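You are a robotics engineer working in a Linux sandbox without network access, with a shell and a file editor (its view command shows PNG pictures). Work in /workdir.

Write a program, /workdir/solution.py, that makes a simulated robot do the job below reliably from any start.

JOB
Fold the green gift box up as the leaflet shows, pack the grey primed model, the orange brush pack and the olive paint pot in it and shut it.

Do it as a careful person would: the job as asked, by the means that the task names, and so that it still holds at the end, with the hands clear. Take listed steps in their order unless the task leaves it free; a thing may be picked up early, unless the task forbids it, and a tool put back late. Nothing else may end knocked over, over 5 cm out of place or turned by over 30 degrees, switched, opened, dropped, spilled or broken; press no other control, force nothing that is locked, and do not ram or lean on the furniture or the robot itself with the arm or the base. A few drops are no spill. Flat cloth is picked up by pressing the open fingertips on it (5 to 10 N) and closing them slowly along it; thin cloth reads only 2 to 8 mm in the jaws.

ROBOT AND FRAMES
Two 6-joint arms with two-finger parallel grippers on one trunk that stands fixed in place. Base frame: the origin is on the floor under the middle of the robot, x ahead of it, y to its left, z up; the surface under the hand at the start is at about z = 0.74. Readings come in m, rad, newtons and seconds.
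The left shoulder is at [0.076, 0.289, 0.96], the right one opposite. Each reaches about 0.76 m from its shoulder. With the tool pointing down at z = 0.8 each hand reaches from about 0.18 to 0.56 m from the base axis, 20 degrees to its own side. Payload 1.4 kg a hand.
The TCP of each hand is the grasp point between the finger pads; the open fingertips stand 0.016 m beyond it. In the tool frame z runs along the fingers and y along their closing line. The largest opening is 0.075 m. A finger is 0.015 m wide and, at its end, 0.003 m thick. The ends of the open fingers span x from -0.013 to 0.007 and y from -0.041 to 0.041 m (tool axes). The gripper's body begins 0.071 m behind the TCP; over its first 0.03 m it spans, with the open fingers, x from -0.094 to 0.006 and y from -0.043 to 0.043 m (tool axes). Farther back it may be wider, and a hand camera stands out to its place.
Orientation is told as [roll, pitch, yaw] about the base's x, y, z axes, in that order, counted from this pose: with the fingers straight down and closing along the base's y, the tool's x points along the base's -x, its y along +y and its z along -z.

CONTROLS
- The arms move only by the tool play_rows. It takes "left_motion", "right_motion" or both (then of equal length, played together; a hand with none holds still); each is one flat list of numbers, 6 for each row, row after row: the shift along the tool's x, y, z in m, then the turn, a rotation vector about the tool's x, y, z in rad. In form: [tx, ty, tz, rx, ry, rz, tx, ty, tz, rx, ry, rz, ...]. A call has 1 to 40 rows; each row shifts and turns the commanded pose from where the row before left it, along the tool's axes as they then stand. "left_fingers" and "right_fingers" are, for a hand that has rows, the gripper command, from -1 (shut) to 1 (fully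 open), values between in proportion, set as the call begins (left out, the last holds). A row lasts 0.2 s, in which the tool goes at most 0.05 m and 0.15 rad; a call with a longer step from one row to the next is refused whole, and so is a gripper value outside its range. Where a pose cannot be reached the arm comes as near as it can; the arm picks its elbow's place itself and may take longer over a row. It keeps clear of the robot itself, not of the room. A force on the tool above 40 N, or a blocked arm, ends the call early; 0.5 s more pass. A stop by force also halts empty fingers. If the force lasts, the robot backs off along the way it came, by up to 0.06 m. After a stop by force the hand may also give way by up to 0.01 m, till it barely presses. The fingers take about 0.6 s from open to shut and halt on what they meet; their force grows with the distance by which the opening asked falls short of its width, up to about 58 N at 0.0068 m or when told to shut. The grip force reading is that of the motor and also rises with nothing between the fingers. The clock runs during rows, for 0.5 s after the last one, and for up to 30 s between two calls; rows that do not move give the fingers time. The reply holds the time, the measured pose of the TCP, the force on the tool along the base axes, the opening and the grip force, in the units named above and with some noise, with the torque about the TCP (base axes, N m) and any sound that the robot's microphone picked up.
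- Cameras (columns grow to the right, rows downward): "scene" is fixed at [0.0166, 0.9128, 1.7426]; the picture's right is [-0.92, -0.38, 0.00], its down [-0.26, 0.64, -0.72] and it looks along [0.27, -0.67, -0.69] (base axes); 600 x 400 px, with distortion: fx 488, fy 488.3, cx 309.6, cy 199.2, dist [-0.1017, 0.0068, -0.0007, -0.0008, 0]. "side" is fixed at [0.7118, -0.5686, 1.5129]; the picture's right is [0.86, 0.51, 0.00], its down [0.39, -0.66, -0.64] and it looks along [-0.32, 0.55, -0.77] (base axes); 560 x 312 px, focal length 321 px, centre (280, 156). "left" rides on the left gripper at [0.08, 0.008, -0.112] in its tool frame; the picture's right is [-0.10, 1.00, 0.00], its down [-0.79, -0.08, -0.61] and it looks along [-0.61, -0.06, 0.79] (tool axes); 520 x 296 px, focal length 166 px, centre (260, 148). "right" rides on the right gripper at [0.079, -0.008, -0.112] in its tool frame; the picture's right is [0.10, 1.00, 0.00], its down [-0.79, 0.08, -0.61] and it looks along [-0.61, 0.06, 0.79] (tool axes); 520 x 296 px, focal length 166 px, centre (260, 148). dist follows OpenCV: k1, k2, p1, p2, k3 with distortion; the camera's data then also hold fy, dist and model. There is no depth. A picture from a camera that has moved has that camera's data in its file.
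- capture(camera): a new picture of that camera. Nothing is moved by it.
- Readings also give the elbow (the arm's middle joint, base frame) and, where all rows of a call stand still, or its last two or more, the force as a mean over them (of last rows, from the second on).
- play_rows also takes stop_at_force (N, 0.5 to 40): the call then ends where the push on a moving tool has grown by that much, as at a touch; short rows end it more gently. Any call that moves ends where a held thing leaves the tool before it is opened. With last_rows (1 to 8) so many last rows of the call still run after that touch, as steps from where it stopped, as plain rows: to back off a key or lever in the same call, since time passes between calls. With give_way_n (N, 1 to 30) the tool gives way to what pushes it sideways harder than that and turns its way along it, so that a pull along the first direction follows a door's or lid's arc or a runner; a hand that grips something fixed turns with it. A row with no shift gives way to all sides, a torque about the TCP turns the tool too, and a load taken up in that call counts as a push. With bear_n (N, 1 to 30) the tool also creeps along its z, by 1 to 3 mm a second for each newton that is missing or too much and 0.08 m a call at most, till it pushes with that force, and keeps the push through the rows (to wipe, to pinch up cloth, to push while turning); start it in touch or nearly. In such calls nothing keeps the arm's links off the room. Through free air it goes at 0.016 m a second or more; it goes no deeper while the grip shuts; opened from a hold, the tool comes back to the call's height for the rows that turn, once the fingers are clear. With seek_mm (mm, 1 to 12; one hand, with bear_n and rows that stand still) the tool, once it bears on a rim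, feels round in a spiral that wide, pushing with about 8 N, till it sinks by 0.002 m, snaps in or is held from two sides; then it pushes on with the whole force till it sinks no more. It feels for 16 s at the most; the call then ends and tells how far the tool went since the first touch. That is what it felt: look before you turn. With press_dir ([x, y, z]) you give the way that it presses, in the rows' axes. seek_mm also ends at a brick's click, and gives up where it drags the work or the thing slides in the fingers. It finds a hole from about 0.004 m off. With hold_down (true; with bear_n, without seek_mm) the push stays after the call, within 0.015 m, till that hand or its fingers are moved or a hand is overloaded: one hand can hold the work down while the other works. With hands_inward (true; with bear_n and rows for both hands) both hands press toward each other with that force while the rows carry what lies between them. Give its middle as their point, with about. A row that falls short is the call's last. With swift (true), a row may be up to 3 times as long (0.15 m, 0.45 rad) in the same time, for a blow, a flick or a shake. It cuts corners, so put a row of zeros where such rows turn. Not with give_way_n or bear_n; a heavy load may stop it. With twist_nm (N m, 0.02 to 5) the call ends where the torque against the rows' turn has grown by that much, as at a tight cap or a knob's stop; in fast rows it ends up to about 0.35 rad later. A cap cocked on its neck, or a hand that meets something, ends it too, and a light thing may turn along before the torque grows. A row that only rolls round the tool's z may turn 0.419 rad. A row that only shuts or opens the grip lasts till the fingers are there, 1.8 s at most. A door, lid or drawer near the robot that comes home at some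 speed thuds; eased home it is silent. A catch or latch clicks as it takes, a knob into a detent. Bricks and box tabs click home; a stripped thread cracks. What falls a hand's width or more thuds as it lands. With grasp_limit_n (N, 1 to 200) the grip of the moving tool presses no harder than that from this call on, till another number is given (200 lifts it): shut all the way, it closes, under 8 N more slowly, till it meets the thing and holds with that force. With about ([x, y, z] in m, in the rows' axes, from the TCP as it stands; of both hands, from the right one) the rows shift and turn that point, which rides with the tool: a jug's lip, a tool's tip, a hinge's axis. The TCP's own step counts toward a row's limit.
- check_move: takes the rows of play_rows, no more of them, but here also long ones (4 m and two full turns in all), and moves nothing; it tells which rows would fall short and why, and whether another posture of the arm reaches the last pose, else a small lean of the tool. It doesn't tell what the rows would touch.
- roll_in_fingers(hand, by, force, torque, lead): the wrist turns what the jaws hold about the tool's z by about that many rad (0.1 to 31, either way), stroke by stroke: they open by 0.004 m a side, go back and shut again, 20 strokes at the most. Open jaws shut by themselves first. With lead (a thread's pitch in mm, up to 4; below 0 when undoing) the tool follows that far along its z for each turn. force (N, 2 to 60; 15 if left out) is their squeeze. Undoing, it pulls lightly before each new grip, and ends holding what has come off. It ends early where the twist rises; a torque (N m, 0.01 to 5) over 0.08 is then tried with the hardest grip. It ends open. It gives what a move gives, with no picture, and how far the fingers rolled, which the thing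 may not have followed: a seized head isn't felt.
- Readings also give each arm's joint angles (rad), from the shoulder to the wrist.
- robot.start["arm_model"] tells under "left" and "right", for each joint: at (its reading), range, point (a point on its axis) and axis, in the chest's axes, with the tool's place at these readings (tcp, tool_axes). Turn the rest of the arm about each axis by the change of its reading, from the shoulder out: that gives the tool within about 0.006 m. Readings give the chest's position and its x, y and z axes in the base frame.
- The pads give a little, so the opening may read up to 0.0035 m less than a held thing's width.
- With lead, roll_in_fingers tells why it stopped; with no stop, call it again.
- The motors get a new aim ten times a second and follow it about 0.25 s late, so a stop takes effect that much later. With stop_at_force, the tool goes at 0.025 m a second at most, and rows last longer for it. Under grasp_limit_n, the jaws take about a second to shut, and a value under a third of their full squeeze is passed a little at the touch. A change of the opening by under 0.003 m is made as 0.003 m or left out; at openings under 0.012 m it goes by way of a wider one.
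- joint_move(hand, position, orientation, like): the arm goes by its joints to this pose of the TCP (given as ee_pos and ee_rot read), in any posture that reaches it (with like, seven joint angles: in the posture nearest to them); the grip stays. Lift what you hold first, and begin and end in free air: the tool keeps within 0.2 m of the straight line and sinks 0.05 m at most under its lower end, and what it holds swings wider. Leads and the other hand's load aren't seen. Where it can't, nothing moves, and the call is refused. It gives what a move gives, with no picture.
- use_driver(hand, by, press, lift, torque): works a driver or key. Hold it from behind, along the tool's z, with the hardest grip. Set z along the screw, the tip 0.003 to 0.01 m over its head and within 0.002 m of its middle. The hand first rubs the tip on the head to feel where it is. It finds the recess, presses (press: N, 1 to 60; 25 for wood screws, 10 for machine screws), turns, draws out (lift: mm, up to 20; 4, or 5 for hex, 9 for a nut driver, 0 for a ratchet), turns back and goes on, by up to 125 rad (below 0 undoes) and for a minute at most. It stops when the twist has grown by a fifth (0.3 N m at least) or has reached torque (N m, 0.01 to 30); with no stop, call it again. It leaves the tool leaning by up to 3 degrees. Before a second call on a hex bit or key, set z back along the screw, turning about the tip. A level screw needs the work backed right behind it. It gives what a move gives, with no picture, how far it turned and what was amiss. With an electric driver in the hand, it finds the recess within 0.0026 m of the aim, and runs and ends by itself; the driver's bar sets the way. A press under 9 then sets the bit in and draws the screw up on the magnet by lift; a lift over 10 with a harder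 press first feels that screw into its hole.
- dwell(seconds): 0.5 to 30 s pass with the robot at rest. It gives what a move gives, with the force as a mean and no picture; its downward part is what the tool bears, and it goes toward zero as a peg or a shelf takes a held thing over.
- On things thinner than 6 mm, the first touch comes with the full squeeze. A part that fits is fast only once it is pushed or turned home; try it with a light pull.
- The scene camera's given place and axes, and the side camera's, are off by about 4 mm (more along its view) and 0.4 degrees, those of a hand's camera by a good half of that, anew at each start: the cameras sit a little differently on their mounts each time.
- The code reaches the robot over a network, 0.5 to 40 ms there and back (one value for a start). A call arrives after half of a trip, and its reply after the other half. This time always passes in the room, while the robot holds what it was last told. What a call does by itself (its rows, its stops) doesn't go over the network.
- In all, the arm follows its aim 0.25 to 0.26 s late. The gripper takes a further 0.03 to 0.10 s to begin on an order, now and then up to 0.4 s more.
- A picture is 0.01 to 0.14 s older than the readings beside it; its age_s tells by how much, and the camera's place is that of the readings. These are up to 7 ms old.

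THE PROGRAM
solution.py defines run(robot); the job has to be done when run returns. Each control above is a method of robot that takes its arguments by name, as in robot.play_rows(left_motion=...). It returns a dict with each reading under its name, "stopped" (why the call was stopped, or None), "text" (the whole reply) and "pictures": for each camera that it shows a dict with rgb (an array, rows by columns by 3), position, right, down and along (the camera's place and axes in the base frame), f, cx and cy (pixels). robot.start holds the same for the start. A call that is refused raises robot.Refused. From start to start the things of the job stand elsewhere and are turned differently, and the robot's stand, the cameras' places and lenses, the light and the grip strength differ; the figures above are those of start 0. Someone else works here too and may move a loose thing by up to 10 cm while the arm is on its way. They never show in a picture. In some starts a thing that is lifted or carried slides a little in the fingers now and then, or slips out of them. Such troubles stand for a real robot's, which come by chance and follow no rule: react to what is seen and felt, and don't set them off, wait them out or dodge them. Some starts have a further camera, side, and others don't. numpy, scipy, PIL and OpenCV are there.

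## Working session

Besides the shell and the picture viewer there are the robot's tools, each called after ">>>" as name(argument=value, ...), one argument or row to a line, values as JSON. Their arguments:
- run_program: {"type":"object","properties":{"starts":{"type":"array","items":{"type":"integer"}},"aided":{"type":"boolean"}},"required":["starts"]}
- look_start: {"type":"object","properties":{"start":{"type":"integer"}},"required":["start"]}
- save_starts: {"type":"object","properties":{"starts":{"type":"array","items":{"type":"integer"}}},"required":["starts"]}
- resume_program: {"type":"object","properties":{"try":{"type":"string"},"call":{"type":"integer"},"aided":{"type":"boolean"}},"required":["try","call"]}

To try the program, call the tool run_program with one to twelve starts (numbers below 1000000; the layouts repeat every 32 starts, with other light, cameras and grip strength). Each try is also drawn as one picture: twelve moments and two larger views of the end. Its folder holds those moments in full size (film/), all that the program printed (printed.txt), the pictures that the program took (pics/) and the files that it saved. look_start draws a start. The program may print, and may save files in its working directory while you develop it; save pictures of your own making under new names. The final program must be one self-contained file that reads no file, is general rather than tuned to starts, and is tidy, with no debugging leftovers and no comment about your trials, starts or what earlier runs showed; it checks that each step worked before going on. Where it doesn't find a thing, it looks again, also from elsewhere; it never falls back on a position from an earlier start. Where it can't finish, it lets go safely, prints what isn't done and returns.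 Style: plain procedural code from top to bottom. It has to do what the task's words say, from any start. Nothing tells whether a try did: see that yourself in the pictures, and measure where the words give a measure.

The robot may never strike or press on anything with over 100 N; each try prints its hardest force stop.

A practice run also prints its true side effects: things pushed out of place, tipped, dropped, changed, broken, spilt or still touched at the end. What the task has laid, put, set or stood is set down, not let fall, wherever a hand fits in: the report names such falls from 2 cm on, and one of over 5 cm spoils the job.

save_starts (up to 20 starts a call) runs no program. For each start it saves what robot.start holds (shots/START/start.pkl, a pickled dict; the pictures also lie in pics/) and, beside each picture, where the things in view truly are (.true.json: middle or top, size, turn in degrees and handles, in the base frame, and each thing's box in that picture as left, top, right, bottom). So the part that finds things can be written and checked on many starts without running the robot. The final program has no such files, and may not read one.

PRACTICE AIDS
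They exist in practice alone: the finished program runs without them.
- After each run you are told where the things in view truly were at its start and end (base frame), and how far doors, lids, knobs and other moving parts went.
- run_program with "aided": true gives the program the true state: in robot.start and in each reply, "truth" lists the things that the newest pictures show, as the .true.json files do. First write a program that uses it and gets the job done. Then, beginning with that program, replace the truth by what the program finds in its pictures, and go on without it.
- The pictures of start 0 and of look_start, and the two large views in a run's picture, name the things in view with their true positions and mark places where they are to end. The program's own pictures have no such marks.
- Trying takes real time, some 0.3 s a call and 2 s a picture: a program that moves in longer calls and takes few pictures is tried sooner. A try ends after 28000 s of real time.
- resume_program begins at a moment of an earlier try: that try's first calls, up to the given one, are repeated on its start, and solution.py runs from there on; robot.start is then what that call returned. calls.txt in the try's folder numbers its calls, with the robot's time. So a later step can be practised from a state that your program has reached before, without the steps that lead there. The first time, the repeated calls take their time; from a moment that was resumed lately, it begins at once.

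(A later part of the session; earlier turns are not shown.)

>>> run_program(
  starts=[8,10,12,13,14,15,16,17,18,19,20,21],
  aided=true,
)

```text
start 8: the program ran to its end; ended at 626 s after 328 calls; force stops 5, the hardest at 40 N; side effects: none; picture: runs/111_start8/film.png
truly, at the start (base frame, m): green gift box middle [0.514, 0.098, 0.741], turned 15.0 degrees; grey primed model middle [0.717, -0.205, 0.757], turned -115.0 degrees; green gift box inside top [0.514, 0.099, 0.743], turned 15.0 degrees; orange brush pack middle [0.448, -0.133, 0.75], turned 1.0 degrees; olive paint pot middle [0.573, -0.126, 0.756], turned -100.0 degrees; green gift box left side middle [0.402, 0.067, 0.741], turned to 0.0 degrees (shut 90.0, open 0.0); green gift box left back ear middle [0.376, 0.164, 0.741], turned to 0.0 degrees (shut 90.0, open 0.0); green gift box left front ear middle [0.429, -0.032, 0.741], turned to -0.0 degrees (shut 90.0, open 0.0); green gift box left lid wing middle [0.359, 0.263, 0.741], turned to 0.0 degrees (shut 90.0, open 0.0); green gift box back wall middle [0.487, 0.195, 0.741], turned to -0.0 degrees (shut 90.0, open 0.0); blue box lid middle [0.536, -0.595, 0.757], turned -90.0 degrees; green gift box front wall middle [0.541, 0.0, 0.741], turned to -0.0 degrees (shut 90.0, open 0.0); green gift box lid middle [0.462, 0.288, 0.741], turned to 0.0 degrees (shut 90.0, open 0.0); green gift box wall top middle [0.548, -0.027, 0.741], turned to -0.0 degrees (shut 90.0, open 0.0); green gift box inner wall middle [0.555, -0.053, 0.741], turned to 0.0 degrees (shut 90.0, open 0.0); green gift box right side middle [0.626, 0.128, 0.741], turned to 0.0 degrees (shut 90.0, open 0.0)
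truly, at the end (base frame, m): green gift box middle [0.468, 0.07, 0.742], turned 33.0 degrees; grey primed model middle [0.491, -0.267, 0.757], turned -126.0 degrees; green gift box inside top [0.467, 0.072, 0.743], turned 33.0 degrees; orange brush pack middle [0.441, -0.375, 0.75], turned 1.0 degrees; olive paint pot middle [0.401, -0.297, 0.756], turned -130.0 degrees; green gift box left side middle [0.37, 0.008, 0.746], turned to 10.6 degrees (shut 90.0, open 0.0); green gift box lid middle [0.361, 0.236, 0.741], turned to 0.0 degrees (shut 90.0, open 0.0); green gift box left front ear middle [0.426, -0.078, 0.746], turned to 0.0 degrees (shut 90.0, open 0.0); green gift box lid flap middle [0.312, 0.313, 0.742], turned to 0.0 degrees (shut 90.0, open 0.0); green gift box right lid wing middle [0.449, 0.296, 0.742], turned to 0.1 degrees (shut 90.0, open 0.0); green gift box right back ear middle [0.498, 0.21, 0.764], turned to -0.0 degrees (shut 90.0, open 0.0); green gift box back wall middle [0.413, 0.156, 0.741], turned to 0.0 degrees (shut 90.0, open 0.0); green gift box left back ear middle [0.316, 0.093, 0.746], turned to -0.0 degrees (shut 90.0, open 0.0); green gift box left lid wing middle [0.271, 0.182, 0.742], turned to 0.0 degrees (shut 90.0, open 0.0); green gift box front wall middle [0.523, -0.015, 0.742], turned to -0.0 degrees (shut 90.0, open 0.0); green gift box wall top middle [0.538, -0.038, 0.742], turned to -0.0 degrees (shut 90.0, open 0.0)
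truly, parts that move: green gift box left side turns from 90 (shut) to 0 (open) degrees: 0 at the start, 0 to 53.8 on the way, 10.6 at the end; green gift box left back ear turns from 90 (shut) to 0 (open) degrees: 0 at the start, 0 to 0 on the way, -0 at the end; green gift box left front ear turns from 90 (shut) to 0 (open) degrees: -0 at the start, -0 to -0 on the way, 0 at the end; green gift box left lid wing turns from 90 (shut) to 0 (open) degrees: 0 at the start, 0 to 0 on the way, 0 at the end; green gift box back wall turns from 90 (shut) to 0 (open) degrees: -0 at the start, -1.3 to -0 on the way, 0 at the end; green gift box front wall turns from 90 (shut) to 0 (open) degrees: -0 at the start, -0 to 0.4 on the way, -0 at the end; green gift box lid turns from 90 (shut) to 0 (open) degrees: 0 at the start, -0.1 to 0.1 on the way, 0 at the end; green gift box wall top turns from 90 (shut) to 0 (open) degrees: -0 at the start, -0 to 0.1 on the way, -0 at the end
gave up fold_sides could not fold the near side box 0.471 0.066 32 off [ 3.1 -4.2 -0.8] NS=11 FS=68

start 10: the program ran to its end; ended at 1489 s after 731 calls; force stops 0; side effects: none; picture: runs/111_start10/film.png
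truly, at the start (base frame, m): green gift box middle [0.477, 0.059, 0.741], turned 16.0 degrees; grey primed model middle [0.564, -0.257, 0.757], turned 101.0 degrees; green gift box inside top [0.476, 0.061, 0.743], turned 16.0 degrees; orange brush pack middle [0.364, -0.267, 0.75], turned 88.0 degrees; olive paint pot middle [0.49, -0.167, 0.756], turned -151.0 degrees; green gift box left side middle [0.365, 0.028, 0.741], turned to 0.0 degrees (shut 90.0, open 0.0); green gift box left front ear middle [0.393, -0.07, 0.741], turned to -0.0 degrees (shut 90.0, open 0.0); green gift box left back ear middle [0.338, 0.125, 0.741], turned to 0.0 degrees (shut 90.0, open 0.0); green gift box left lid wing middle [0.321, 0.224, 0.741], turned to 0.0 degrees (shut 90.0, open 0.0); green gift box inner wall middle [0.519, -0.091, 0.741], turned to -0.0 degrees (shut 90.0, open 0.0); green gift box wall top middle [0.511, -0.065, 0.741], turned to -0.0 degrees (shut 90.0, open 0.0); green gift box back wall middle [0.45, 0.157, 0.741], turned to -0.0 degrees (shut 90.0, open 0.0); green gift box front wall middle [0.504, -0.038, 0.741], turned to -0.0 degrees (shut 90.0, open 0.0); green gift box lid middle [0.424, 0.249, 0.741], turned to 0.0 degrees (shut 90.0, open 0.0); green gift box right side middle [0.589, 0.091, 0.741], turned to 0.0 degrees (shut 90.0, open 0.0); green gift box lid flap middle [0.399, 0.338, 0.741], turned to 0.0 degrees (shut 90.0, open 0.0)
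truly, at the end (base frame, m): green gift box middle [0.406, 0.024, 0.741], turned 11.0 degrees; grey primed model middle [0.409, 0.056, 0.76], turned 100.0 degrees; green gift box inside top [0.406, 0.026, 0.743], turned 11.0 degrees; orange brush pack middle [0.395, -0.006, 0.753], turned 11.0 degrees; olive paint pot middle [0.466, 0.011, 0.759], turned -120.0 degrees; blue box lid middle [0.486, -0.595, 0.757], turned -90.0 degrees; green gift box left back ear middle [0.33, 0.085, 0.765], turned to 89.6 degrees (shut 90.0, open 0.0); green gift box back wall middle [0.392, 0.1, 0.766], turned to 88.8 degrees (shut 90.0, open 0.0); green gift box right back ear middle [0.456, 0.108, 0.766], turned to 89.5 degrees (shut 90.0, open 0.0); green gift box left front ear middle [0.359, -0.059, 0.765], turned to 89.6 degrees (shut 90.0, open 0.0)
truly, parts that move: green gift box left side turns from 90 (shut) to 0 (open) degrees: 0 at the start, 0 to 160.7 on the way, 91.5 at the end; green gift box left front ear turns from 90 (shut) to 0 (open) degrees: -0 at the start, -72.6 to 130.1 on the way, 89.6 at the end; green gift box left back ear turns from 90 (shut) to 0 (open) degrees: 0 at the start, -73 to 148.7 on the way, 89.6 at the end; green gift box left lid wing turns from 90 (shut) to 0 (open) degrees: 0 at the start, 0 to 149.8 on the way, 89.6 at the end; green gift box inner wall turns from 90 (shut) to 0 (open) degrees: -0 at the start, -3.6 to 109.9 on the way, 105.7 at the end; green gift box wall top turns from 90 (shut) to 0 (open) degrees: -0 at the start, -0.6 to 87.2 on the way, 73.2 at the end; green gift box back wall turns from 90 (shut) to 0 (open) degrees: -0 at the start, -1.8 to 90.5 on the way, 88.8 at the end; green gift box front wall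 turns from 90 (shut) to 0 (open) degrees: -0 at the start, -6.8 to 90.5 on the way, 89.7 at the end
done shut_box 731 box 0.419 0.021 11 off [13.4 -3.5 -0.2] NB=84(90) FB=85(90) WT=90(73) IW=90(106) BW=88 LID=92 NW=91 FWi=93(90) FL=88

start 12: the program ran to its end; ended at 1452 s after 718 calls; force stops 1, the hardest at 40 N; side effects: none; picture: runs/111_start12/film.png
truly, at the start (base frame, m): green gift box middle [0.5, 0.09, 0.741], turned 19.0 degrees; grey primed model middle [0.566, -0.256, 0.757], turned 143.0 degrees; green gift box inside top [0.5, 0.092, 0.743], turned 19.0 degrees; orange brush pack middle [0.368, -0.233, 0.75], turned 79.0 degrees; olive paint pot middle [0.512, -0.144, 0.756], turned -30.0 degrees; green gift box left side middle [0.391, 0.052, 0.741], turned to 0.0 degrees (shut 90.0, open 0.0); green gift box left back ear middle [0.358, 0.147, 0.741], turned to 0.0 degrees (shut 90.0, open 0.0); green gift box left front ear middle [0.425, -0.045, 0.741], turned to -0.0 degrees (shut 90.0, open 0.0); green gift box left lid wing middle [0.335, 0.244, 0.741], turned to 0.0 degrees (shut 90.0, open 0.0); green gift box back wall middle [0.467, 0.186, 0.741], turned to -0.0 degrees (shut 90.0, open 0.0); green gift box front wall middle [0.534, -0.006, 0.741], turned to -0.0 degrees (shut 90.0, open 0.0); green gift box lid middle [0.435, 0.276, 0.741], turned to 0.0 degrees (shut 90.0, open 0.0); green gift box wall top middle [0.543, -0.032, 0.741], turned to -0.0 degrees (shut 90.0, open 0.0); green gift box inner wall middle [0.552, -0.058, 0.741], turned to -0.0 degrees (shut 90.0, open 0.0); green gift box right side middle [0.61, 0.128, 0.741], turned to 0.0 degrees (shut 90.0, open 0.0); green gift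 box right back ear middle [0.577, 0.223, 0.741], turned to 0.0 degrees (shut 90.0, open 0.0)
truly, at the end (base frame, m): green gift box middle [0.409, 0.022, 0.741], turned 15.0 degrees; grey primed model middle [0.408, 0.053, 0.76], turned 103.0 degrees; green gift box inside top [0.409, 0.024, 0.743], turned 15.0 degrees; orange brush pack middle [0.398, -0.013, 0.753], turned 15.0 degrees; blue box lid middle [0.486, -0.595, 0.757], turned -90.0 degrees; green gift box back wall middle [0.389, 0.097, 0.766], turned to 87.6 degrees (shut 90.0, open 0.0); green gift box left back ear middle [0.329, 0.077, 0.765], turned to 89.5 degrees (shut 90.0, open 0.0); green gift box right back ear middle [0.452, 0.11, 0.766], turned to 89.4 degrees (shut 90.0, open 0.0); green gift box left front ear middle [0.368, -0.065, 0.765], turned to 89.6 degrees (shut 90.0, open 0.0)
truly, parts that move: green gift box left side turns from 90 (shut) to 0 (open) degrees: 0 at the start, 0 to 159.8 on the way, 91.5 at the end; green gift box left back ear turns from 90 (shut) to 0 (open) degrees: 0 at the start, -69.8 to 149.1 on the way, 89.5 at the end; green gift box left front ear turns from 90 (shut) to 0 (open) degrees: -0 at the start, -69.4 to 131.1 on the way, 89.6 at the end; green gift box left lid wing turns from 90 (shut) to 0 (open) degrees: 0 at the start, 0 to 149.9 on the way, 89 at the end; green gift box back wall turns from 90 (shut) to 0 (open) degrees: -0 at the start, -2.9 to 90.5 on the way, 87.6 at the end; green gift box front wall turns from 90 (shut) to 0 (open) degrees: -0 at the start, -6.3 to 90.5 on the way, 89.6 at the end; green gift box lid turns from 90 (shut) to 0 (open) degrees: 0 at the start, -2 to 95 on the way, 95 at the end; green gift box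 wall top turns from 90 (shut) to 0 (open) degrees: -0 at the start, -0.8 to 87.1 on the way, 75.9 at the end
done shut_box 718 box 0.421 0.036 17 off [12.1 14.4  2.2] NB=86(90) FB=86(89) WT=90(76) BW=88 LID=92(95) NW=90 FWi=90 FL=88(85)

start 13: the program ran to its end; ended at 1654 s after 801 calls; force stops 2, the hardest at 40 N; side effects: none; picture: runs/111_start13/film.png
truly, at the start (base frame, m): green gift box middle [0.482, 0.045, 0.741], turned 13.0 degrees; grey primed model middle [0.583, -0.215, 0.757], turned 63.0 degrees; green gift box inside top [0.482, 0.047, 0.743], turned 13.0 degrees; orange brush pack middle [0.421, -0.322, 0.75], turned -113.0 degrees; olive paint pot middle [0.347, -0.233, 0.756], turned 38.0 degrees; green gift box left back ear middle [0.346, 0.117, 0.741], turned to 0.0 degrees (shut 90.0, open 0.0); green gift box left side middle [0.369, 0.019, 0.741], turned to 0.0 degrees (shut 90.0, open 0.0); green gift box left lid wing middle [0.334, 0.217, 0.741], turned to 0.0 degrees (shut 90.0, open 0.0); green gift box left front ear middle [0.391, -0.081, 0.741], turned to -0.0 degrees (shut 90.0, open 0.0); green gift box back wall middle [0.459, 0.144, 0.741], turned to -0.0 degrees (shut 90.0, open 0.0); green gift box lid middle [0.438, 0.237, 0.741], turned to 0.0 degrees (shut 90.0, open 0.0); green gift box front wall middle [0.504, -0.054, 0.741], turned to -0.0 degrees (shut 90.0, open 0.0); green gift box wall top middle [0.511, -0.081, 0.741], turned to -0.0 degrees (shut 90.0, open 0.0); green gift box inner wall middle [0.517, -0.108, 0.741], turned to -0.0 degrees (shut 90.0, open 0.0); green gift box lid flap middle [0.418, 0.326, 0.741], turned to 0.0 degrees (shut 90.0, open 0.0); green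 gift box right back ear middle [0.573, 0.169, 0.741], turned to 0.0 degrees (shut 90.0, open 0.0)
truly, at the end (base frame, m): green gift box middle [0.428, 0.027, 0.741], turned 16.0 degrees; grey primed model middle [0.424, 0.061, 0.76], turned 107.0 degrees; green gift box inside top [0.427, 0.029, 0.743], turned 16.0 degrees; orange brush pack middle [0.416, -0.005, 0.753], turned -165.0 degrees; olive paint pot middle [0.49, 0.022, 0.759], turned 97.0 degrees; blue box lid middle [0.486, -0.645, 0.757], turned -90.0 degrees; green gift box back wall middle [0.407, 0.102, 0.766], turned to 87.7 degrees (shut 90.0, open 0.0); green gift box left back ear middle [0.347, 0.081, 0.765], turned to 89.6 degrees (shut 90.0, open 0.0); green gift box right back ear middle [0.47, 0.115, 0.766], turned to 89.4 degrees (shut 90.0, open 0.0); green gift box left front ear middle [0.388, -0.06, 0.765], turned to 89.6 degrees (shut 90.0, open 0.0)
truly, parts that move: green gift box left back ear turns from 90 (shut) to 0 (open) degrees: 0 at the start, -73.2 to 150.1 on the way, 89.6 at the end; green gift box left side turns from 90 (shut) to 0 (open) degrees: 0 at the start, 0 to 160.8 on the way, 91.5 at the end; green gift box left lid wing turns from 90 (shut) to 0 (open) degrees: 0 at the start, 0 to 149.9 on the way, 89.5 at the end; green gift box left front ear turns from 90 (shut) to 0 (open) degrees: -0 at the start, -72.8 to 132 on the way, 89.6 at the end; green gift box back wall turns from 90 (shut) to 0 (open) degrees: -0 at the start, -3.6 to 90.5 on the way, 87.7 at the end; green gift box lid turns from 90 (shut) to 0 (open) degrees: 0 at the start, -3 to 94.5 on the way, 94.5 at the end; green gift box front wall turns from 90 (shut) to 0 (open) degrees: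 -0 at the start, -4.5 to 90.5 on the way, 89.5 at the end; green gift box wall top turns from 90 (shut) to 0 (open) degrees: -0 at the start, -2.4 to 95.9 on the way, 81.2 at the end
done shut_box 801 box 0.419 0.039 18 off [-9.1 11.6  2. ] NB=85(90) FB=85(89) BW=88 LID=92 NW=91 FWi=93(90) FL=88(85)

start 14: the program ran to its end; ended at 1085 s after 474 calls; force stops 0; side effects: gift inner is still touched; picture: runs/111_start14/film.png
truly, at the start (base frame, m): green gift box middle [0.399, 0.133, 0.741], turned -2.0 degrees; grey primed model middle [0.487, -0.157, 0.757], turned 97.0 degrees; green gift box inside top [0.399, 0.135, 0.743], turned -2.0 degrees; orange brush pack middle [0.34, -0.144, 0.75], turned -150.0 degrees; olive paint pot middle [0.601, -0.147, 0.756], turned -45.0 degrees; green gift box left front ear middle [0.28, 0.035, 0.741], turned to -0.0 degrees (shut 90.0, open 0.0); green gift box left side middle [0.283, 0.137, 0.741], turned to 0.0 degrees (shut 90.0, open 0.0); green gift box front wall middle [0.396, 0.032, 0.741], turned to -0.0 degrees (shut 90.0, open 0.0); green gift box wall top middle [0.395, 0.004, 0.741], turned to -0.0 degrees (shut 90.0, open 0.0); green gift box inner wall middle [0.394, -0.023, 0.741], turned to -0.0 degrees (shut 90.0, open 0.0); green gift box left back ear middle [0.286, 0.238, 0.741], turned to 0.0 degrees (shut 90.0, open 0.0); green gift box back wall middle [0.402, 0.235, 0.741], turned to -0.0 degrees (shut 90.0, open 0.0); green gift box right front ear middle [0.512, 0.027, 0.741], turned to -0.0 degrees (shut 90.0, open 0.0); green gift box right side middle [0.515, 0.13, 0.741], turned to 0.0 degrees (shut 90.0, open 0.0); green gift box right back ear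 middle [0.518, 0.23, 0.741], turned to 0.0 degrees (shut 90.0, open 0.0); green gift box left lid wing middle [0.3, 0.337, 0.741], turned to 0.0 degrees (shut 90.0, open 0.0)
truly, at the end (base frame, m): green gift box middle [0.376, 0.074, 0.825], turned -20.0 degrees; grey primed model middle [0.494, -0.269, 0.757], turned 89.0 degrees; green gift box inside top [0.376, 0.076, 0.826], turned -20.0 degrees; orange brush pack middle [0.332, -0.267, 0.75], turned -152.0 degrees; olive paint pot middle [0.496, -0.367, 0.756], turned -46.0 degrees; green gift box inner wall middle [0.313, -0.045, 0.886], turned to 9.8 degrees (shut 90.0, open 0.0); green gift box wall top middle [0.324, -0.036, 0.863], turned to 30.1 degrees (shut 90.0, open 0.0); green gift box front wall middle [0.336, -0.015, 0.85], turned to 12.9 degrees (shut 90.0, open 0.0); green gift box left front ear middle [0.28, 0.032, 0.848], turned to 77.4 degrees (shut 90.0, open 0.0); green gift box right front ear middle [0.399, -0.011, 0.887], turned to 77.7 degrees (shut 90.0, open 0.0); green gift box left side middle [0.286, 0.112, 0.82], turned to 82.5 degrees (shut 90.0, open 0.0); green gift box right side middle [0.456, 0.051, 0.876], turned to 82.3 degrees (shut 90.0, open 0.0); green gift box left back ear middle [0.339, 0.171, 0.817], turned to 87.8 degrees (shut 90.0, open 0.0); green gift box right back ear middle [0.46, 0.127, 0.857], turned to 87.9 degrees (shut 90.0, open 0.0); green gift box back wall middle [0.415, 0.165, 0.806], turned to 0.2 degrees (shut 90.0, open 0.0); green gift box lid middle [0.453, 0.252, 0.787], turned to 0.4 degrees (shut 90.0, open 0.0)
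truly, parts that move: green gift box left front ear turns from 90 (shut) to 0 (open) degrees: -0 at the start, -74.1 to 130.1 on the way, 77.4 at the end; green gift box left side turns from 90 (shut) to 0 (open) degrees: 0 at the start, 0 to 161.1 on the way, 82.5 at the end; green gift box front wall turns from 90 (shut) to 0 (open) degrees: -0 at the start, -5.7 to 90.5 on the way, 12.9 at the end; green gift box wall top turns from 90 (shut) to 0 (open) degrees: -0 at the start, -0.7 to 83.3 on the way, 30.1 at the end; green gift box inner wall turns from 90 (shut) to 0 (open) degrees: -0 at the start, -3.8 to 88.3 on the way, 9.8 at the end; green gift box left back ear turns from 90 (shut) to 0 (open) degrees: 0 at the start, -74.5 to 148 on the way, 87.8 at the end; green gift box back wall turns from 90 (shut) to 0 (open) degrees: -0 at the start, -10.8 to 2 on the way, 0.2 at the end; green gift box right front ear turns from 90 (shut) to 0 (open) degrees: -0 at the start, -28.6 to 130.5 on the way, 77.7 at the end
gave up lock_front the box was lost from sight box 0.383 -0.044 -12 off [   7.2 -118.1    8.2] NS=92(82) FS=90(82) NF=90(77) FF=90(78) NB=86 FB=87 FW=90(13) WT=90(30) IW=90(10)

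start 15: the program ran to its end; ended at 72 s after 44 calls; force stops 0; side effects: none; picture: runs/111_start15/film.png
truly, at the start (base frame, m): green gift box middle [0.475, 0.05, 0.741], turned -3.0 degrees; grey primed model middle [0.676, -0.161, 0.757], turned 5.0 degrees; green gift box inside top [0.475, 0.052, 0.743], turned -3.0 degrees; orange brush pack middle [0.481, -0.255, 0.75], turned -38.0 degrees; olive paint pot middle [0.44, -0.171, 0.756], turned -47.0 degrees; green gift box left side middle [0.359, 0.057, 0.741], turned to 0.0 degrees (shut 90.0, open 0.0); green gift box left back ear middle [0.365, 0.158, 0.741], turned to 0.0 degrees (shut 90.0, open 0.0); green gift box left front ear middle [0.353, -0.045, 0.741], turned to -0.0 degrees (shut 90.0, open 0.0); green gift box back wall middle [0.481, 0.152, 0.741], turned to -0.0 degrees (shut 90.0, open 0.0); green gift box left lid wing middle [0.382, 0.257, 0.741], turned to 0.0 degrees (shut 90.0, open 0.0); green gift box front wall middle [0.469, -0.051, 0.741], turned to -0.0 degrees (shut 90.0, open 0.0); green gift box wall top middle [0.468, -0.079, 0.741], turned to -0.0 degrees (shut 90.0, open 0.0); green gift box lid middle [0.487, 0.247, 0.741], turned to 0.0 degrees (shut 90.0, open 0.0); green gift box inner wall middle [0.466, -0.106, 0.741], turned to -0.0 degrees (shut 90.0, open 0.0); green gift box right side middle [0.591, 0.043, 0.741], turned to 0.0 degrees (shut 90.0, open 0.0); green gift box right back ear middle [0.597, 0.144, 0.741], turned to 0.0 degrees (shut 90.0, open 0.0)
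truly, at the end (base frame, m): green gift box middle [0.475, 0.05, 0.741], turned -3.0 degrees; grey primed model middle [0.676, -0.161, 0.757], turned 5.0 degrees; green gift box inside top [0.475, 0.052, 0.743], turned -3.0 degrees; orange brush pack middle [0.481, -0.255, 0.75], turned -38.0 degrees; olive paint pot middle [0.394, -0.285, 0.756], turned -46.0 degrees; green gift box inner wall middle [0.466, -0.106, 0.741], turned to -0.0 degrees (shut 90.0, open 0.0); green gift box wall top middle [0.468, -0.079, 0.741], turned to -0.0 degrees (shut 90.0, open 0.0); green gift box left front ear middle [0.353, -0.045, 0.741], turned to -0.0 degrees (shut 90.0, open 0.0); green gift box front wall middle [0.469, -0.051, 0.741], turned to -0.0 degrees (shut 90.0, open 0.0); green gift box right front ear middle [0.585, -0.059, 0.741], turned to -0.0 degrees (shut 90.0, open 0.0); green gift box left lid wing middle [0.382, 0.257, 0.741], turned to 0.0 degrees (shut 90.0, open 0.0); green gift box lid flap middle [0.492, 0.339, 0.741], turned to 0.0 degrees (shut 90.0, open 0.0); green gift box left side middle [0.359, 0.057, 0.741], turned to 0.0 degrees (shut 90.0, open 0.0); green gift box left back ear middle [0.365, 0.158, 0.741], turned to 0.0 degrees (shut 90.0, open 0.0); green gift box lid middle [0.487, 0.247, 0.741], turned to 0.0 degrees (shut 90.0, open 0.0); green gift box right side middle [0.591, 0.043, 0.741], turned to 0.0 degrees (shut 90.0, open 0.0)
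truly, parts that move: green gift box left side turns from 90 (shut) to 0 (open) degrees: 0 at the start, 0 to 0 on the way, 0 at the end; green gift box left back ear turns from 90 (shut) to 0 (open) degrees: 0 at the start, 0 to 0 on the way, 0 at the end; green gift box left front ear turns from 90 (shut) to 0 (open) degrees: -0 at the start, -0 to -0 on the way, -0 at the end; green gift box back wall turns from 90 (shut) to 0 (open) degrees: -0 at the start, -0 to -0 on the way, -0 at the end; green gift box left lid wing turns from 90 (shut) to 0 (open) degrees: 0 at the start, 0 to 0 on the way, 0 at the end; green gift box front wall turns from 90 (shut) to 0 (open) degrees: -0 at the start, -0 to -0 on the way, -0 at the end; green gift box wall top turns from 90 (shut) to 0 (open) degrees: -0 at the start, -0 to -0 on the way, -0 at the end; green gift box lid turns from 90 (shut) to 0 (open) degrees: 0 at the start, 0 to 0 on the way, 0 at the end
gave up clear_table the model is out of reach box 0.477 0.057 -2 off [1.7 7.2 0.9]

start 16: the program ran to its end; ended at 1255 s after 561 calls; force stops 3, the hardest at 40 N; side effects: gift inner is still touched; picture: runs/111_start16/film.png
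truly, at the start (base frame, m): green gift box middle [0.415, 0.201, 0.741], turned 1.0 degrees; grey primed model middle [0.441, -0.044, 0.757], turned 165.0 degrees; green gift box inside top [0.415, 0.202, 0.743], turned 1.0 degrees; orange brush pack middle [0.454, -0.16, 0.75], turned -162.0 degrees; olive paint pot middle [0.298, -0.052, 0.756], turned 106.0 degrees; blue box lid middle [0.386, -0.495, 0.757], turned -90.0 degrees; green gift box left front ear middle [0.301, 0.096, 0.741], turned to -0.0 degrees (shut 90.0, open 0.0); green gift box left side middle [0.299, 0.198, 0.741], turned to 0.0 degrees (shut 90.0, open 0.0); green gift box front wall middle [0.417, 0.099, 0.741], turned to -0.0 degrees (shut 90.0, open 0.0); green gift box wall top middle [0.417, 0.072, 0.741], turned to -0.0 degrees (shut 90.0, open 0.0); green gift box inner wall middle [0.418, 0.044, 0.741], turned to -0.0 degrees (shut 90.0, open 0.0); green gift box left back ear middle [0.297, 0.299, 0.741], turned to 0.0 degrees (shut 90.0, open 0.0); green gift box back wall middle [0.413, 0.302, 0.741], turned to -0.0 degrees (shut 90.0, open 0.0); green gift box right front ear middle [0.533, 0.101, 0.741], turned to -0.0 degrees (shut 90.0, open 0.0); green gift box left lid wing middle [0.305, 0.399, 0.741], turned to 0.0 degrees (shut 90.0, open 0.0); green gift box right side middle [0.531, 0.203, 0.741], turned to 0.0 degrees (shut 90.0, open 0.0)
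truly, at the end (base frame, m): green gift box middle [0.35, 0.124, 0.83], turned -11.0 degrees; grey primed model middle [0.441, -0.278, 0.757], turned 150.0 degrees; green gift box inside top [0.35, 0.126, 0.831], turned -11.0 degrees; orange brush pack middle [0.335, -0.252, 0.75], turned -149.0 degrees; olive paint pot middle [0.258, -0.331, 0.756], turned 105.0 degrees; green gift box inner wall middle [0.317, -0.001, 0.902], turned to 13.8 degrees (shut 90.0, open 0.0); green gift box wall top middle [0.322, 0.009, 0.877], turned to 27.0 degrees (shut 90.0, open 0.0); green gift box front wall middle [0.328, 0.031, 0.862], turned to 14.4 degrees (shut 90.0, open 0.0); green gift box left front ear middle [0.269, 0.068, 0.869], turned to 77.1 degrees (shut 90.0, open 0.0); green gift box right front ear middle [0.396, 0.044, 0.884], turned to 77.6 degrees (shut 90.0, open 0.0); green gift box left side middle [0.259, 0.149, 0.845], turned to 88.3 degrees (shut 90.0, open 0.0); green gift box right side middle [0.441, 0.112, 0.863], turned to 82.5 degrees (shut 90.0, open 0.0); green gift box left back ear middle [0.301, 0.213, 0.829], turned to 88.6 degrees (shut 90.0, open 0.0); green gift box right back ear middle [0.43, 0.188, 0.845], turned to 87.6 degrees (shut 90.0, open 0.0); green gift box back wall middle [0.371, 0.219, 0.803], turned to -2.4 degrees (shut 90.0, open 0.0); green gift box lid middle [0.392, 0.309, 0.778], turned to 2.3 degrees (shut 90.0, open 0.0)
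truly, parts that move: green gift box left front ear turns from 90 (shut) to 0 (open) degrees: -0 at the start, -71.2 to 130.2 on the way, 77.1 at the end; green gift box left side turns from 90 (shut) to 0 (open) degrees: 0 at the start, 0 to 160.3 on the way, 88.3 at the end; green gift box front wall turns from 90 (shut) to 0 (open) degrees: -0 at the start, -5.5 to 90.5 on the way, 14.4 at the end; green gift box wall top turns from 90 (shut) to 0 (open) degrees: -0 at the start, -0.2 to 85.4 on the way, 27 at the end; green gift box inner wall turns from 90 (shut) to 0 (open) degrees: -0 at the start, -4.7 to 111 on the way, 13.8 at the end; green gift box left back ear turns from 90 (shut) to 0 (open) degrees: 0 at the start, -71.6 to 149.5 on the way, 88.6 at the end; green gift box back wall turns from 90 (shut) to 0 (open) degrees: -0 at the start, -17.1 to 5.4 on the way, -2.4 at the end; green gift box right front ear turns from 90 (shut) to 0 (open) degrees: -0 at the start, -28.3 to 130.9 on the way, 77.6 at the end
gave up lock_front the box was lost from sight box 0.388 -0.019 -6 off [  38.3 -143.2    4.9] NS=93(88) FS=88(82) NF=90(77) FF=90(78) NB=89 FB=87 FW=90(14) WT=90(27) IW=90(14) NW=0(19)

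start 17: the program ran to its end; ended at 1436 s after 699 calls; force stops 0; side effects: none; picture: runs/111_start17/film.png
truly, at the start (base frame, m): green gift box middle [0.491, 0.089, 0.741], turned -24.0 degrees; grey primed model middle [0.661, -0.199, 0.757], turned 40.0 degrees; green gift box inside top [0.492, 0.091, 0.743], turned -24.0 degrees; orange brush pack middle [0.39, -0.149, 0.75], turned -130.0 degrees; olive paint pot middle [0.424, -0.235, 0.756], turned 69.0 degrees; green gift box left front ear middle [0.344, 0.041, 0.741], turned to -0.0 degrees (shut 90.0, open 0.0); green gift box left side middle [0.384, 0.135, 0.741], turned to 0.0 degrees (shut 90.0, open 0.0); green gift box wall top middle [0.439, -0.029, 0.741], turned to -0.0 degrees (shut 90.0, open 0.0); green gift box front wall middle [0.45, -0.004, 0.741], turned to -0.0 degrees (shut 90.0, open 0.0); green gift box inner wall middle [0.428, -0.055, 0.741], turned to -0.0 degrees (shut 90.0, open 0.0); green gift box left back ear middle [0.425, 0.228, 0.741], turned to 0.0 degrees (shut 90.0, open 0.0); green gift box back wall middle [0.531, 0.182, 0.741], turned to -0.0 degrees (shut 90.0, open 0.0); green gift box right front ear middle [0.556, -0.051, 0.741], turned to -0.0 degrees (shut 90.0, open 0.0); green gift box left lid wing middle [0.474, 0.315, 0.741], turned to 0.0 degrees (shut 90.0, open 0.0); green gift box right side middle [0.597, 0.043, 0.741], turned to 0.0 degrees (shut 90.0, open 0.0); green gift box lid middle [0.57, 0.27, 0.741], turned to 0.0 degrees (shut 90.0, open 0.0)
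truly, at the end (base frame, m): green gift box middle [0.435, 0.015, 0.741], turned 16.0 degrees; grey primed model middle [0.433, 0.046, 0.76], turned 106.0 degrees; green gift box inside top [0.435, 0.016, 0.743], turned 16.0 degrees; orange brush pack middle [0.427, -0.017, 0.753], turned -164.0 degrees; blue box lid middle [0.536, -0.595, 0.757], turned -90.0 degrees; green gift box back wall middle [0.414, 0.089, 0.766], turned to 87.6 degrees (shut 90.0, open 0.0); green gift box left back ear middle [0.354, 0.068, 0.766], turned to 89.5 degrees (shut 90.0, open 0.0); green gift box left front ear middle [0.396, -0.073, 0.766], turned to 89.6 degrees (shut 90.0, open 0.0); green gift box right back ear middle [0.476, 0.103, 0.766], turned to 89.4 degrees (shut 90.0, open 0.0)
truly, parts that move: green gift box left front ear turns from 90 (shut) to 0 (open) degrees: -0 at the start, -73.1 to 130.6 on the way, 89.6 at the end; green gift box left side turns from 90 (shut) to 0 (open) degrees: 0 at the start, 0 to 160.9 on the way, 90.9 at the end; green gift box wall top turns from 90 (shut) to 0 (open) degrees: -0 at the start, -2 to 95.7 on the way, 89.1 at the end; green gift box front wall turns from 90 (shut) to 0 (open) degrees: -0 at the start, -5 to 90.5 on the way, 89.4 at the end; green gift box inner wall turns from 90 (shut) to 0 (open) degrees: -0 at the start, -2.1 to 110 on the way, 90.5 at the end; green gift box left back ear turns from 90 (shut) to 0 (open) degrees: 0 at the start, -73.5 to 149.1 on the way, 89.5 at the end; green gift box back wall turns from 90 (shut) to 0 (open) degrees: -0 at the start, -1.8 to 90.5 on the way, 87.6 at the end; green gift box right front ear turns from 90 (shut) to 0 (open) degrees: -0 at the start, -27.3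 to 129.9 on the way, 89.6 at the end
done shut_box 699 box 0.442 0.023 17 off [7.3 7.9 1.5] NB=86(90) FB=85(89) BW=88 LID=93 NW=90 FWi=91(88) FL=88(84)

start 18: the program ran to its end; ended at 131 s after 86 calls; force stops 0; side effects: none; picture: runs/111_start18/film.png
truly, at the start (base frame, m): green gift box middle [0.532, 0.242, 0.741], turned 45.0 degrees; grey primed model middle [0.384, -0.063, 0.757], turned -175.0 degrees; green gift box inside top [0.531, 0.243, 0.743], turned 45.0 degrees; orange brush pack middle [0.406, -0.237, 0.75], turned 107.0 degrees; olive paint pot middle [0.489, -0.144, 0.756], turned -125.0 degrees; green gift box left back ear middle [0.379, 0.231, 0.741], turned to 0.0 degrees (shut 90.0, open 0.0); green gift box left side middle [0.45, 0.16, 0.741], turned to 0.0 degrees (shut 90.0, open 0.0); green gift box left lid wing middle [0.316, 0.309, 0.741], turned to 0.0 degrees (shut 90.0, open 0.0); green gift box left front ear middle [0.523, 0.088, 0.741], turned to -0.0 degrees (shut 90.0, open 0.0); green gift box back wall middle [0.461, 0.314, 0.741], turned to -0.0 degrees (shut 90.0, open 0.0); green gift box lid middle [0.393, 0.382, 0.741], turned to -0.0 degrees (shut 90.0, open 0.0); green gift box front wall middle [0.604, 0.17, 0.741], turned to -0.0 degrees (shut 90.0, open 0.0); green gift box lid flap middle [0.328, 0.446, 0.741], turned to 0.0 degrees (shut 90.0, open 0.0); green gift box wall top middle [0.624, 0.151, 0.741], turned to -0.0 degrees (shut 90.0, open 0.0); green gift box inner wall middle [0.643, 0.131, 0.741], turned to -0.0 degrees (shut 90.0, open 0.0); green gift box right back ear middle [0.543, 0.395, 0.741], turned to 0.0 degrees (shut 90.0, open 0.0)
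truly, at the end (base frame, m): green gift box middle [0.532, 0.242, 0.741], turned 45.0 degrees; grey primed model middle [0.497, -0.313, 0.757], turned 179.0 degrees; green gift box inside top [0.531, 0.243, 0.743], turned 45.0 degrees; orange brush pack middle [0.398, -0.272, 0.75], turned 90.0 degrees; olive paint pot middle [0.403, -0.388, 0.756], turned -124.0 degrees; green gift box left side middle [0.45, 0.16, 0.741], turned to 0.0 degrees (shut 90.0, open 0.0); green gift box left back ear middle [0.379, 0.231, 0.741], turned to 0.0 degrees (shut 90.0, open 0.0); green gift box lid middle [0.393, 0.382, 0.741], turned to -0.0 degrees (shut 90.0, open 0.0); green gift box lid flap middle [0.328, 0.446, 0.741], turned to 0.0 degrees (shut 90.0, open 0.0); green gift box right lid wing middle [0.466, 0.459, 0.741], turned to 0.0 degrees (shut 90.0, open 0.0); green gift box left front ear middle [0.523, 0.088, 0.741], turned to -0.0 degrees (shut 90.0, open 0.0); green gift box back wall middle [0.461, 0.314, 0.741], turned to -0.0 degrees (shut 90.0, open 0.0); green gift box left lid wing middle [0.316, 0.309, 0.741], turned to 0.0 degrees (shut 90.0, open 0.0); green gift box right back ear middle [0.543, 0.395, 0.741], turned to 0.0 degrees (shut 90.0, open 0.0); green gift box front wall middle [0.604, 0.17, 0.741], turned to -0.0 degrees (shut 90.0, open 0.0); green gift box wall top middle [0.624, 0.151, 0.741], turned to -0.0 degrees (shut 90.0, open 0.0)
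truly, parts that move: green gift box left back ear turns from 90 (shut) to 0 (open) degrees: 0 at the start, 0 to 0 on the way, 0 at the end; green gift box left side turns from 90 (shut) to 0 (open) degrees: 0 at the start, 0 to 0 on the way, 0 at the end; green gift box left lid wing turns from 90 (shut) to 0 (open) degrees: 0 at the start, 0 to 0 on the way, 0 at the end; green gift box left front ear turns from 90 (shut) to 0 (open) degrees: -0 at the start, -0 to -0 on the way, -0 at the end; green gift box back wall turns from 90 (shut) to 0 (open) degrees: -0 at the start, -0 to -0 on the way, -0 at the end; green gift box lid turns from 90 (shut) to 0 (open) degrees: -0 at the start, -0 to -0 on the way, -0 at the end; green gift box front wall turns from 90 (shut) to 0 (open) degrees: -0 at the start, -0 to -0 on the way, -0 at the end; green gift box lid flap turns from 90 (shut) to 0 (open) degrees: 0 at the start, 0 to 0 on the way, 0 at the end
gave up place_blank the blank cannot be slid to where it can be folded box 0.542 0.234 44 off [10.  -8.3 -0.6]

start 19: the program ran to its end; ended at 1728 s after 830 calls; force stops 2, the hardest at 40 N; side effects: none; picture: runs/111_start19/film.png
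truly, at the start (base frame, m): green gift box middle [0.56, 0.18, 0.741], turned 29.0 degrees; grey primed model middle [0.653, -0.089, 0.757], turned 10.0 degrees; green gift box inside top [0.559, 0.181, 0.743], turned 29.0 degrees; orange brush pack middle [0.493, -0.15, 0.75], turned -174.0 degrees; olive paint pot middle [0.44, -0.091, 0.756], turned 146.0 degrees; green gift box left back ear middle [0.41, 0.212, 0.741], turned to 0.0 degrees (shut 90.0, open 0.0); green gift box left side middle [0.458, 0.124, 0.741], turned to 0.0 degrees (shut 90.0, open 0.0); green gift box left lid wing middle [0.371, 0.304, 0.741], turned to 0.0 degrees (shut 90.0, open 0.0); green gift box back wall middle [0.511, 0.268, 0.741], turned to -0.0 degrees (shut 90.0, open 0.0); green gift box left front ear middle [0.508, 0.034, 0.741], turned to -0.0 degrees (shut 90.0, open 0.0); green gift box lid middle [0.465, 0.353, 0.741], turned to -0.0 degrees (shut 90.0, open 0.0); green gift box front wall middle [0.609, 0.091, 0.741], turned to -0.0 degrees (shut 90.0, open 0.0); green gift box lid flap middle [0.421, 0.433, 0.741], turned to 0.0 degrees (shut 90.0, open 0.0); green gift box wall top middle [0.622, 0.066, 0.741], turned to -0.0 degrees (shut 90.0, open 0.0); green gift box right back ear middle [0.613, 0.324, 0.741], turned to 0.0 degrees (shut 90.0, open 0.0); green gift box inner wall middle [0.636, 0.042, 0.741], turned to -0.0 degrees (shut 90.0, open 0.0)
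truly, at the end (base frame, m): green gift box middle [0.45, 0.005, 0.741], turned 18.0 degrees; grey primed model middle [0.447, 0.034, 0.76], turned 108.0 degrees; green gift box inside top [0.45, 0.006, 0.743], turned 18.0 degrees; orange brush pack middle [0.444, -0.029, 0.753], turned -162.0 degrees; olive paint pot middle [0.515, -0.004, 0.759], turned 163.0 degrees; blue box lid middle [0.586, -0.495, 0.757], turned -90.0 degrees; green gift box left front ear middle [0.414, -0.084, 0.765], turned to 89.6 degrees (shut 90.0, open 0.0); green gift box back wall middle [0.427, 0.079, 0.766], turned to 87.6 degrees (shut 90.0, open 0.0); green gift box wall top middle [0.472, -0.065, 0.791], turned to 82.4 degrees (shut 90.0, open 0.0); green gift box left back ear middle [0.367, 0.055, 0.765], turned to 89.5 degrees (shut 90.0, open 0.0)
truly, parts that move: green gift box left back ear turns from 90 (shut) to 0 (open) degrees: 0 at the start, -69.9 to 149 on the way, 89.5 at the end; green gift box left side turns from 90 (shut) to 0 (open) degrees: 0 at the start, 0 to 159.9 on the way, 91.5 at the end; green gift box left lid wing turns from 90 (shut) to 0 (open) degrees: 0 at the start, 0 to 149.4 on the way, 88.9 at the end; green gift box back wall turns from 90 (shut) to 0 (open) degrees: -0 at the start, -3.6 to 90.5 on the way, 87.6 at the end; green gift box left front ear turns from 90 (shut) to 0 (open) degrees: -0 at the start, -69.5 to 132.2 on the way, 89.6 at the end; green gift box lid turns from 90 (shut) to 0 (open) degrees: -0 at the start, -2.5 to 95.1 on the way, 95.1 at the end; green gift box front wall turns from 90 (shut) to 0 (open) degrees: -0 at the start, -3 to 90.5 on the way, 89.5 at the end; green gift box lid flap turns from 90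 (shut) to 0 (open) degrees: 0 at the start, -3.1 to 118.1 on the way, 83.4 at the end
done shut_box 830 box 0.448 -0.002 17 off [-2.4 -6.8 -1.2] NB=93(90) FB=86(89) BW=87 LID=94 NW=90 FWi=90 FL=88(83)

start 20: the program ran to its end; ended at 142 s after 93 calls; force stops 0; side effects: none; picture: runs/111_start20/film.png
truly, at the start (base frame, m): green gift box middle [0.507, 0.241, 0.741], turned -23.0 degrees; grey primed model middle [0.726, -0.074, 0.757], turned 135.0 degrees; green gift box inside top [0.508, 0.243, 0.743], turned -23.0 degrees; orange brush pack middle [0.516, -0.089, 0.75], turned 49.0 degrees; olive paint pot middle [0.424, -0.01, 0.756], turned -42.0 degrees; blue box lid middle [0.536, -0.495, 0.757], turned -90.0 degrees; green gift box left front ear middle [0.361, 0.191, 0.741], turned to -0.0 degrees (shut 90.0, open 0.0); green gift box inner wall middle [0.447, 0.097, 0.741], turned to -0.0 degrees (shut 90.0, open 0.0); green gift box wall top middle [0.458, 0.122, 0.741], turned to -0.0 degrees (shut 90.0, open 0.0); green gift box left side middle [0.4, 0.286, 0.741], turned to 0.0 degrees (shut 90.0, open 0.0); green gift box front wall middle [0.469, 0.148, 0.741], turned to -0.0 degrees (shut 90.0, open 0.0); green gift box left back ear middle [0.439, 0.379, 0.741], turned to 0.0 degrees (shut 90.0, open 0.0); green gift box right front ear middle [0.575, 0.102, 0.741], turned to -0.0 degrees (shut 90.0, open 0.0); green gift box back wall middle [0.546, 0.335, 0.741], turned to -0.0 degrees (shut 90.0, open 0.0); green gift box right side middle [0.615, 0.197, 0.741], turned to 0.0 degrees (shut 90.0, open 0.0)
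truly, at the end (base frame, m): green gift box middle [0.507, 0.241, 0.741], turned -23.0 degrees; grey primed model middle [0.751, -0.069, 0.757], turned 162.0 degrees; green gift box inside top [0.508, 0.243, 0.743], turned -23.0 degrees; orange brush pack middle [0.485, -0.269, 0.75], turned 60.0 degrees; olive paint pot middle [0.408, -0.252, 0.756], turned -42.0 degrees; green gift box left back ear middle [0.439, 0.379, 0.741], turned to 0.0 degrees (shut 90.0, open 0.0); green gift box left side middle [0.4, 0.286, 0.741], turned to 0.0 degrees (shut 90.0, open 0.0); green gift box left lid wing middle [0.487, 0.467, 0.741], turned to 0.0 degrees (shut 90.0, open 0.0); blue box lid middle [0.536, -0.495, 0.757], turned -90.0 degrees; green gift box left front ear middle [0.361, 0.191, 0.741], turned to -0.0 degrees (shut 90.0, open 0.0); green gift box back wall middle [0.546, 0.335, 0.741], turned to -0.0 degrees (shut 90.0, open 0.0); green gift box lid middle [0.583, 0.423, 0.741], turned to 0.0 degrees (shut 90.0, open 0.0); green gift box front wall middle [0.469, 0.148, 0.741], turned to -0.0 degrees (shut 90.0, open 0.0); green gift box lid flap middle [0.618, 0.508, 0.741], turned to 0.0 degrees (shut 90.0, open 0.0); green gift box wall top middle [0.458, 0.122, 0.741], turned to -0.0 degrees (shut 90.0, open 0.0)
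truly, parts that move: green gift box left front ear turns from 90 (shut) to 0 (open) degrees: -0 at the start, -0 to -0 on the way, -0 at the end; green gift box inner wall turns from 90 (shut) to 0 (open) degrees: -0 at the start, -0 to -0 on the way, -0 at the end; green gift box wall top turns from 90 (shut) to 0 (open) degrees: -0 at the start, -0 to -0 on the way, -0 at the end; green gift box left side turns from 90 (shut) to 0 (open) degrees: 0 at the start, 0 to 0 on the way, 0 at the end; green gift box front wall turns from 90 (shut) to 0 (open) degrees: -0 at the start, -0 to -0 on the way, -0 at the end; green gift box left back ear turns from 90 (shut) to 0 (open) degrees: 0 at the start, 0 to 0 on the way, 0 at the end; green gift box right front ear turns from 90 (shut) to 0 (open) degrees: -0 at the start, -0 to -0 on the way, -0 at the end; green gift box back wall turns from 90 (shut) to 0 (open) degrees: -0 at the start, -0 to -0 on the way, -0 at the end
gave up clear_table the model is out of reach box 0.516 0.237 -23 off [ 9.1 -3.8 -0.5]

start 21: the program ran to its end; ended at 462 s after 250 calls; force stops 5, the hardest at 40 N; side effects: none; picture: runs/111_start21/film.png
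truly, at the start (base frame, m): green gift box middle [0.387, 0.108, 0.741], turned 37.0 degrees; grey primed model middle [0.607, -0.233, 0.757], turned 91.0 degrees; green gift box inside top [0.386, 0.11, 0.743], turned 37.0 degrees; orange brush pack middle [0.307, -0.242, 0.75], turned -102.0 degrees; olive paint pot middle [0.4, -0.198, 0.756], turned 37.0 degrees; green gift box back wall middle [0.325, 0.189, 0.741], turned to -0.0 degrees (shut 90.0, open 0.0); green gift box left side middle [0.294, 0.038, 0.741], turned to 0.0 degrees (shut 90.0, open 0.0); green gift box left back ear middle [0.233, 0.118, 0.741], turned to 0.0 degrees (shut 90.0, open 0.0); green gift box lid middle [0.267, 0.265, 0.741], turned to -0.0 degrees (shut 90.0, open 0.0); green gift box left lid wing middle [0.181, 0.204, 0.741], turned to 0.0 degrees (shut 90.0, open 0.0); green gift box front wall middle [0.448, 0.028, 0.741], turned to -0.0 degrees (shut 90.0, open 0.0); green gift box left front ear middle [0.356, -0.043, 0.741], turned to -0.0 degrees (shut 90.0, open 0.0); green gift box right back ear middle [0.418, 0.259, 0.741], turned to 0.0 degrees (shut 90.0, open 0.0); green gift box right side middle [0.479, 0.179, 0.741], turned to 0.0 degrees (shut 90.0, open 0.0); green gift box wall top middle [0.465, 0.005, 0.741], turned to -0.0 degrees (shut 90.0, open 0.0); green gift box inner wall middle [0.481, -0.016, 0.741], turned to -0.0 degrees (shut 90.0, open 0.0)
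truly, at the end (base frame, m): green gift box middle [0.42, 0.1, 0.742], turned 37.0 degrees; grey primed model middle [0.607, -0.233, 0.757], turned 91.0 degrees; green gift box inside top [0.419, 0.101, 0.743], turned 37.0 degrees; orange brush pack middle [0.31, -0.285, 0.75], turned -91.0 degrees; olive paint pot middle [0.398, -0.266, 0.756], turned 37.0 degrees; green gift box left side middle [0.327, 0.031, 0.747], turned to 12.3 degrees (shut 90.0, open 0.0); green gift box lid middle [0.302, 0.258, 0.742], turned to 0.2 degrees (shut 90.0, open 0.0); green gift box left front ear middle [0.389, -0.051, 0.747], turned to 0.0 degrees (shut 90.0, open 0.0); green gift box right back ear middle [0.441, 0.241, 0.764], turned to 0.0 degrees (shut 90.0, open 0.0); green gift box left back ear middle [0.267, 0.112, 0.747], turned to 0.6 degrees (shut 90.0, open 0.0); green gift box right lid wing middle [0.385, 0.324, 0.742], turned to 0.0 degrees (shut 90.0, open 0.0); green gift box lid flap middle [0.248, 0.332, 0.742], turned to -0.7 degrees (shut 90.0, open 0.0); green gift box back wall middle [0.36, 0.181, 0.741], turned to 0.0 degrees (shut 90.0, open 0.0); green gift box left lid wing middle [0.216, 0.198, 0.742], turned to 1.4 degrees (shut 90.0, open 0.0); green gift box front wall middle [0.48, 0.019, 0.742], turned to -0.0 degrees (shut 90.0, open 0.0); green gift box wall top middle [0.497, -0.004, 0.742], turned to -0.1 degrees (shut 90.0, open 0.0)
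truly, parts that move: green gift box back wall turns from 90 (shut) to 0 (open) degrees: -0 at the start, -0 to 11.1 on the way, 0 at the end; green gift box left side turns from 90 (shut) to 0 (open) degrees: 0 at the start, 0 to 52.1 on the way, 12.3 at the end; green gift box left back ear turns from 90 (shut) to 0 (open) degrees: 0 at the start, 0 to 0.6 on the way, 0.6 at the end; green gift box lid turns from 90 (shut) to 0 (open) degrees: -0 at the start, -0 to 0.2 on the way, 0.2 at the end; green gift box left lid wing turns from 90 (shut) to 0 (open) degrees: 0 at the start, 0 to 8.5 on the way, 1.4 at the end; green gift box front wall turns from 90 (shut) to 0 (open) degrees: -0 at the start, -0 to 1.7 on the way, -0 at the end; green gift box left front ear turns from 90 (shut) to 0 (open) degrees: -0 at the start, -0 to -0 on the way, 0 at the end; green gift box right back ear turns from 90 (shut) to 0 (open) degrees: 0 at the start, 0 to 0 on the way, 0 at the end
gave up fold_sides could not fold the near side box 0.427 0.106 38 off [7.3 6.  0.9] NS=12 FS=68
```

```bash
cd /workdir; cat > tmp/rd.sh <<'E'
# readings of run $1 between times $2 and $3, optionally of one hand $4
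awk -v a=$2 -v b=$3 '$2>=a && $2<=b' /workdir/runs/$1/readings.txt | sed -E 's/play_rows//; s/\.//g; s/  +/ /g; s/\[ /[/g; s/-0\b/0/g' | if [ "$4" = l ]; then sed -E 's/ r \[.* w[0-9]+//'; elif [ "$4" = r ]; then sed -E 's/ l \[.* r \[/ [/'; else cat; fi | cut -c1-110
E
grep -h -E '!!' runs/111_start*/log.txt | sed -E "s/the commanded pose is now the measured one//; s/:[0-9]+'/'/g" | cut -c1-170 | sed -E 's/^[0-9]+s //' | sort | uniq -c | sort -rn | head -14; t=$(grep -m1 raise_near runs/111_start8/log.txt | cut -ds -f1); sh tmp/rd.sh 111_start8 $((t+8)) $((t+24)) l; t=$(grep -m1 raise_near runs/111_start17/log.txt | cut -ds -f1); echo; sh tmp/rd.sh 111_start17 $((t+10)) $((t+26)) l
```

```text
      7 !! Miss stopped in row 17 (left hand): the force on the tool passed its limit at 40 N (the readings are from after the stop);  ['raise_near_side', 'follow', 'follow'
      4 !! Miss stopped in row 16 (left hand): the force on the tool passed its limit at 40 N (the readings are from after the stop);  ['raise_near_side', 'follow', 'follow'
      2 !! Miss stopped in row 14 (left hand): the force on the tool passed its limit at 40 N (the readings are from after the stop);  ['raise_near_side', 'follow', 'follow'
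      2 !! Miss spoilt on purpose ['roll_in', 'follow']
      2 !! GiveUp the model is out of reach ['rake']
      2 !! GiveUp the box was lost from sight ['look']
      1 !! Miss the model is not where it was ['sight_item']
      1 !! Miss stopped in row 6 (right hand): the force on the tool passed its limit at 40 N (the readings are from after the stop);  ['roll_in', 'follow', 'follow', 'play
      1 !! Miss stopped in row 5 (right hand): the force on the tool passed its limit at 40 N (the readings are from after the stop);  ['roll_in', 'follow', 'follow', 'play
      1 !! Miss stopped in row 15 (left hand): the force on the tool passed its limit at 40 N (the readings are from after the stop);  ['raise_near_side', 'follow', 'follow'
      1 !! Miss stopped in row 13 (left hand): the force on the tool passed its limit at 40 N (the readings are from after the stop);  ['raise_near_side', 'follow', 'follow'
      1 !! Miss stopped in row 1 (right hand): the held thing left the tool;  ['carry_item', 'play']
      1 !! Miss stopped in row 1 (left hand): the force on the tool passed its limit at 40 N (the readings are from after the stop);  ['raise_far_side', 'grip_side', 'grip_c
      1 !! GiveUp the blank cannot be slid to where it can be folded ['slide']
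152 2918 l [345 304 958] F[1 0 0] w00 
154 2928 l [345 304 958] F[1 0 -1] w00 
155 2935 l [345 304 958] F[1 0 0] w00 
156 2967 l [345 304 958] F[0 0 0] w00 
157 3035 l [367 19 803] F[-1 -1 1] w360 
158 3044 l [366 22 769] F[-1 0 1] w360 
159 3052 l [366 21 769] F[0 1 0] w360 

171 3349 l [539 148 783] F[1 1 0] w350 
172 3360 l [536 182 824] F[1 -1 -1] w350 
173 3380 l [353 248 959] F[4 0 2] w350 
174 3395 l [352 248 958] F[0 0 -1] w00 
176 3411 l [352 248 958] F[0 0 -1] w00 
178 3449 l [352 248 958] F[1 0 0] w00 
179 3488 l [352 248 958] F[-1 0 -1] w00 
181 3498 l [352 248 958] F[1 0 0] w00 
```

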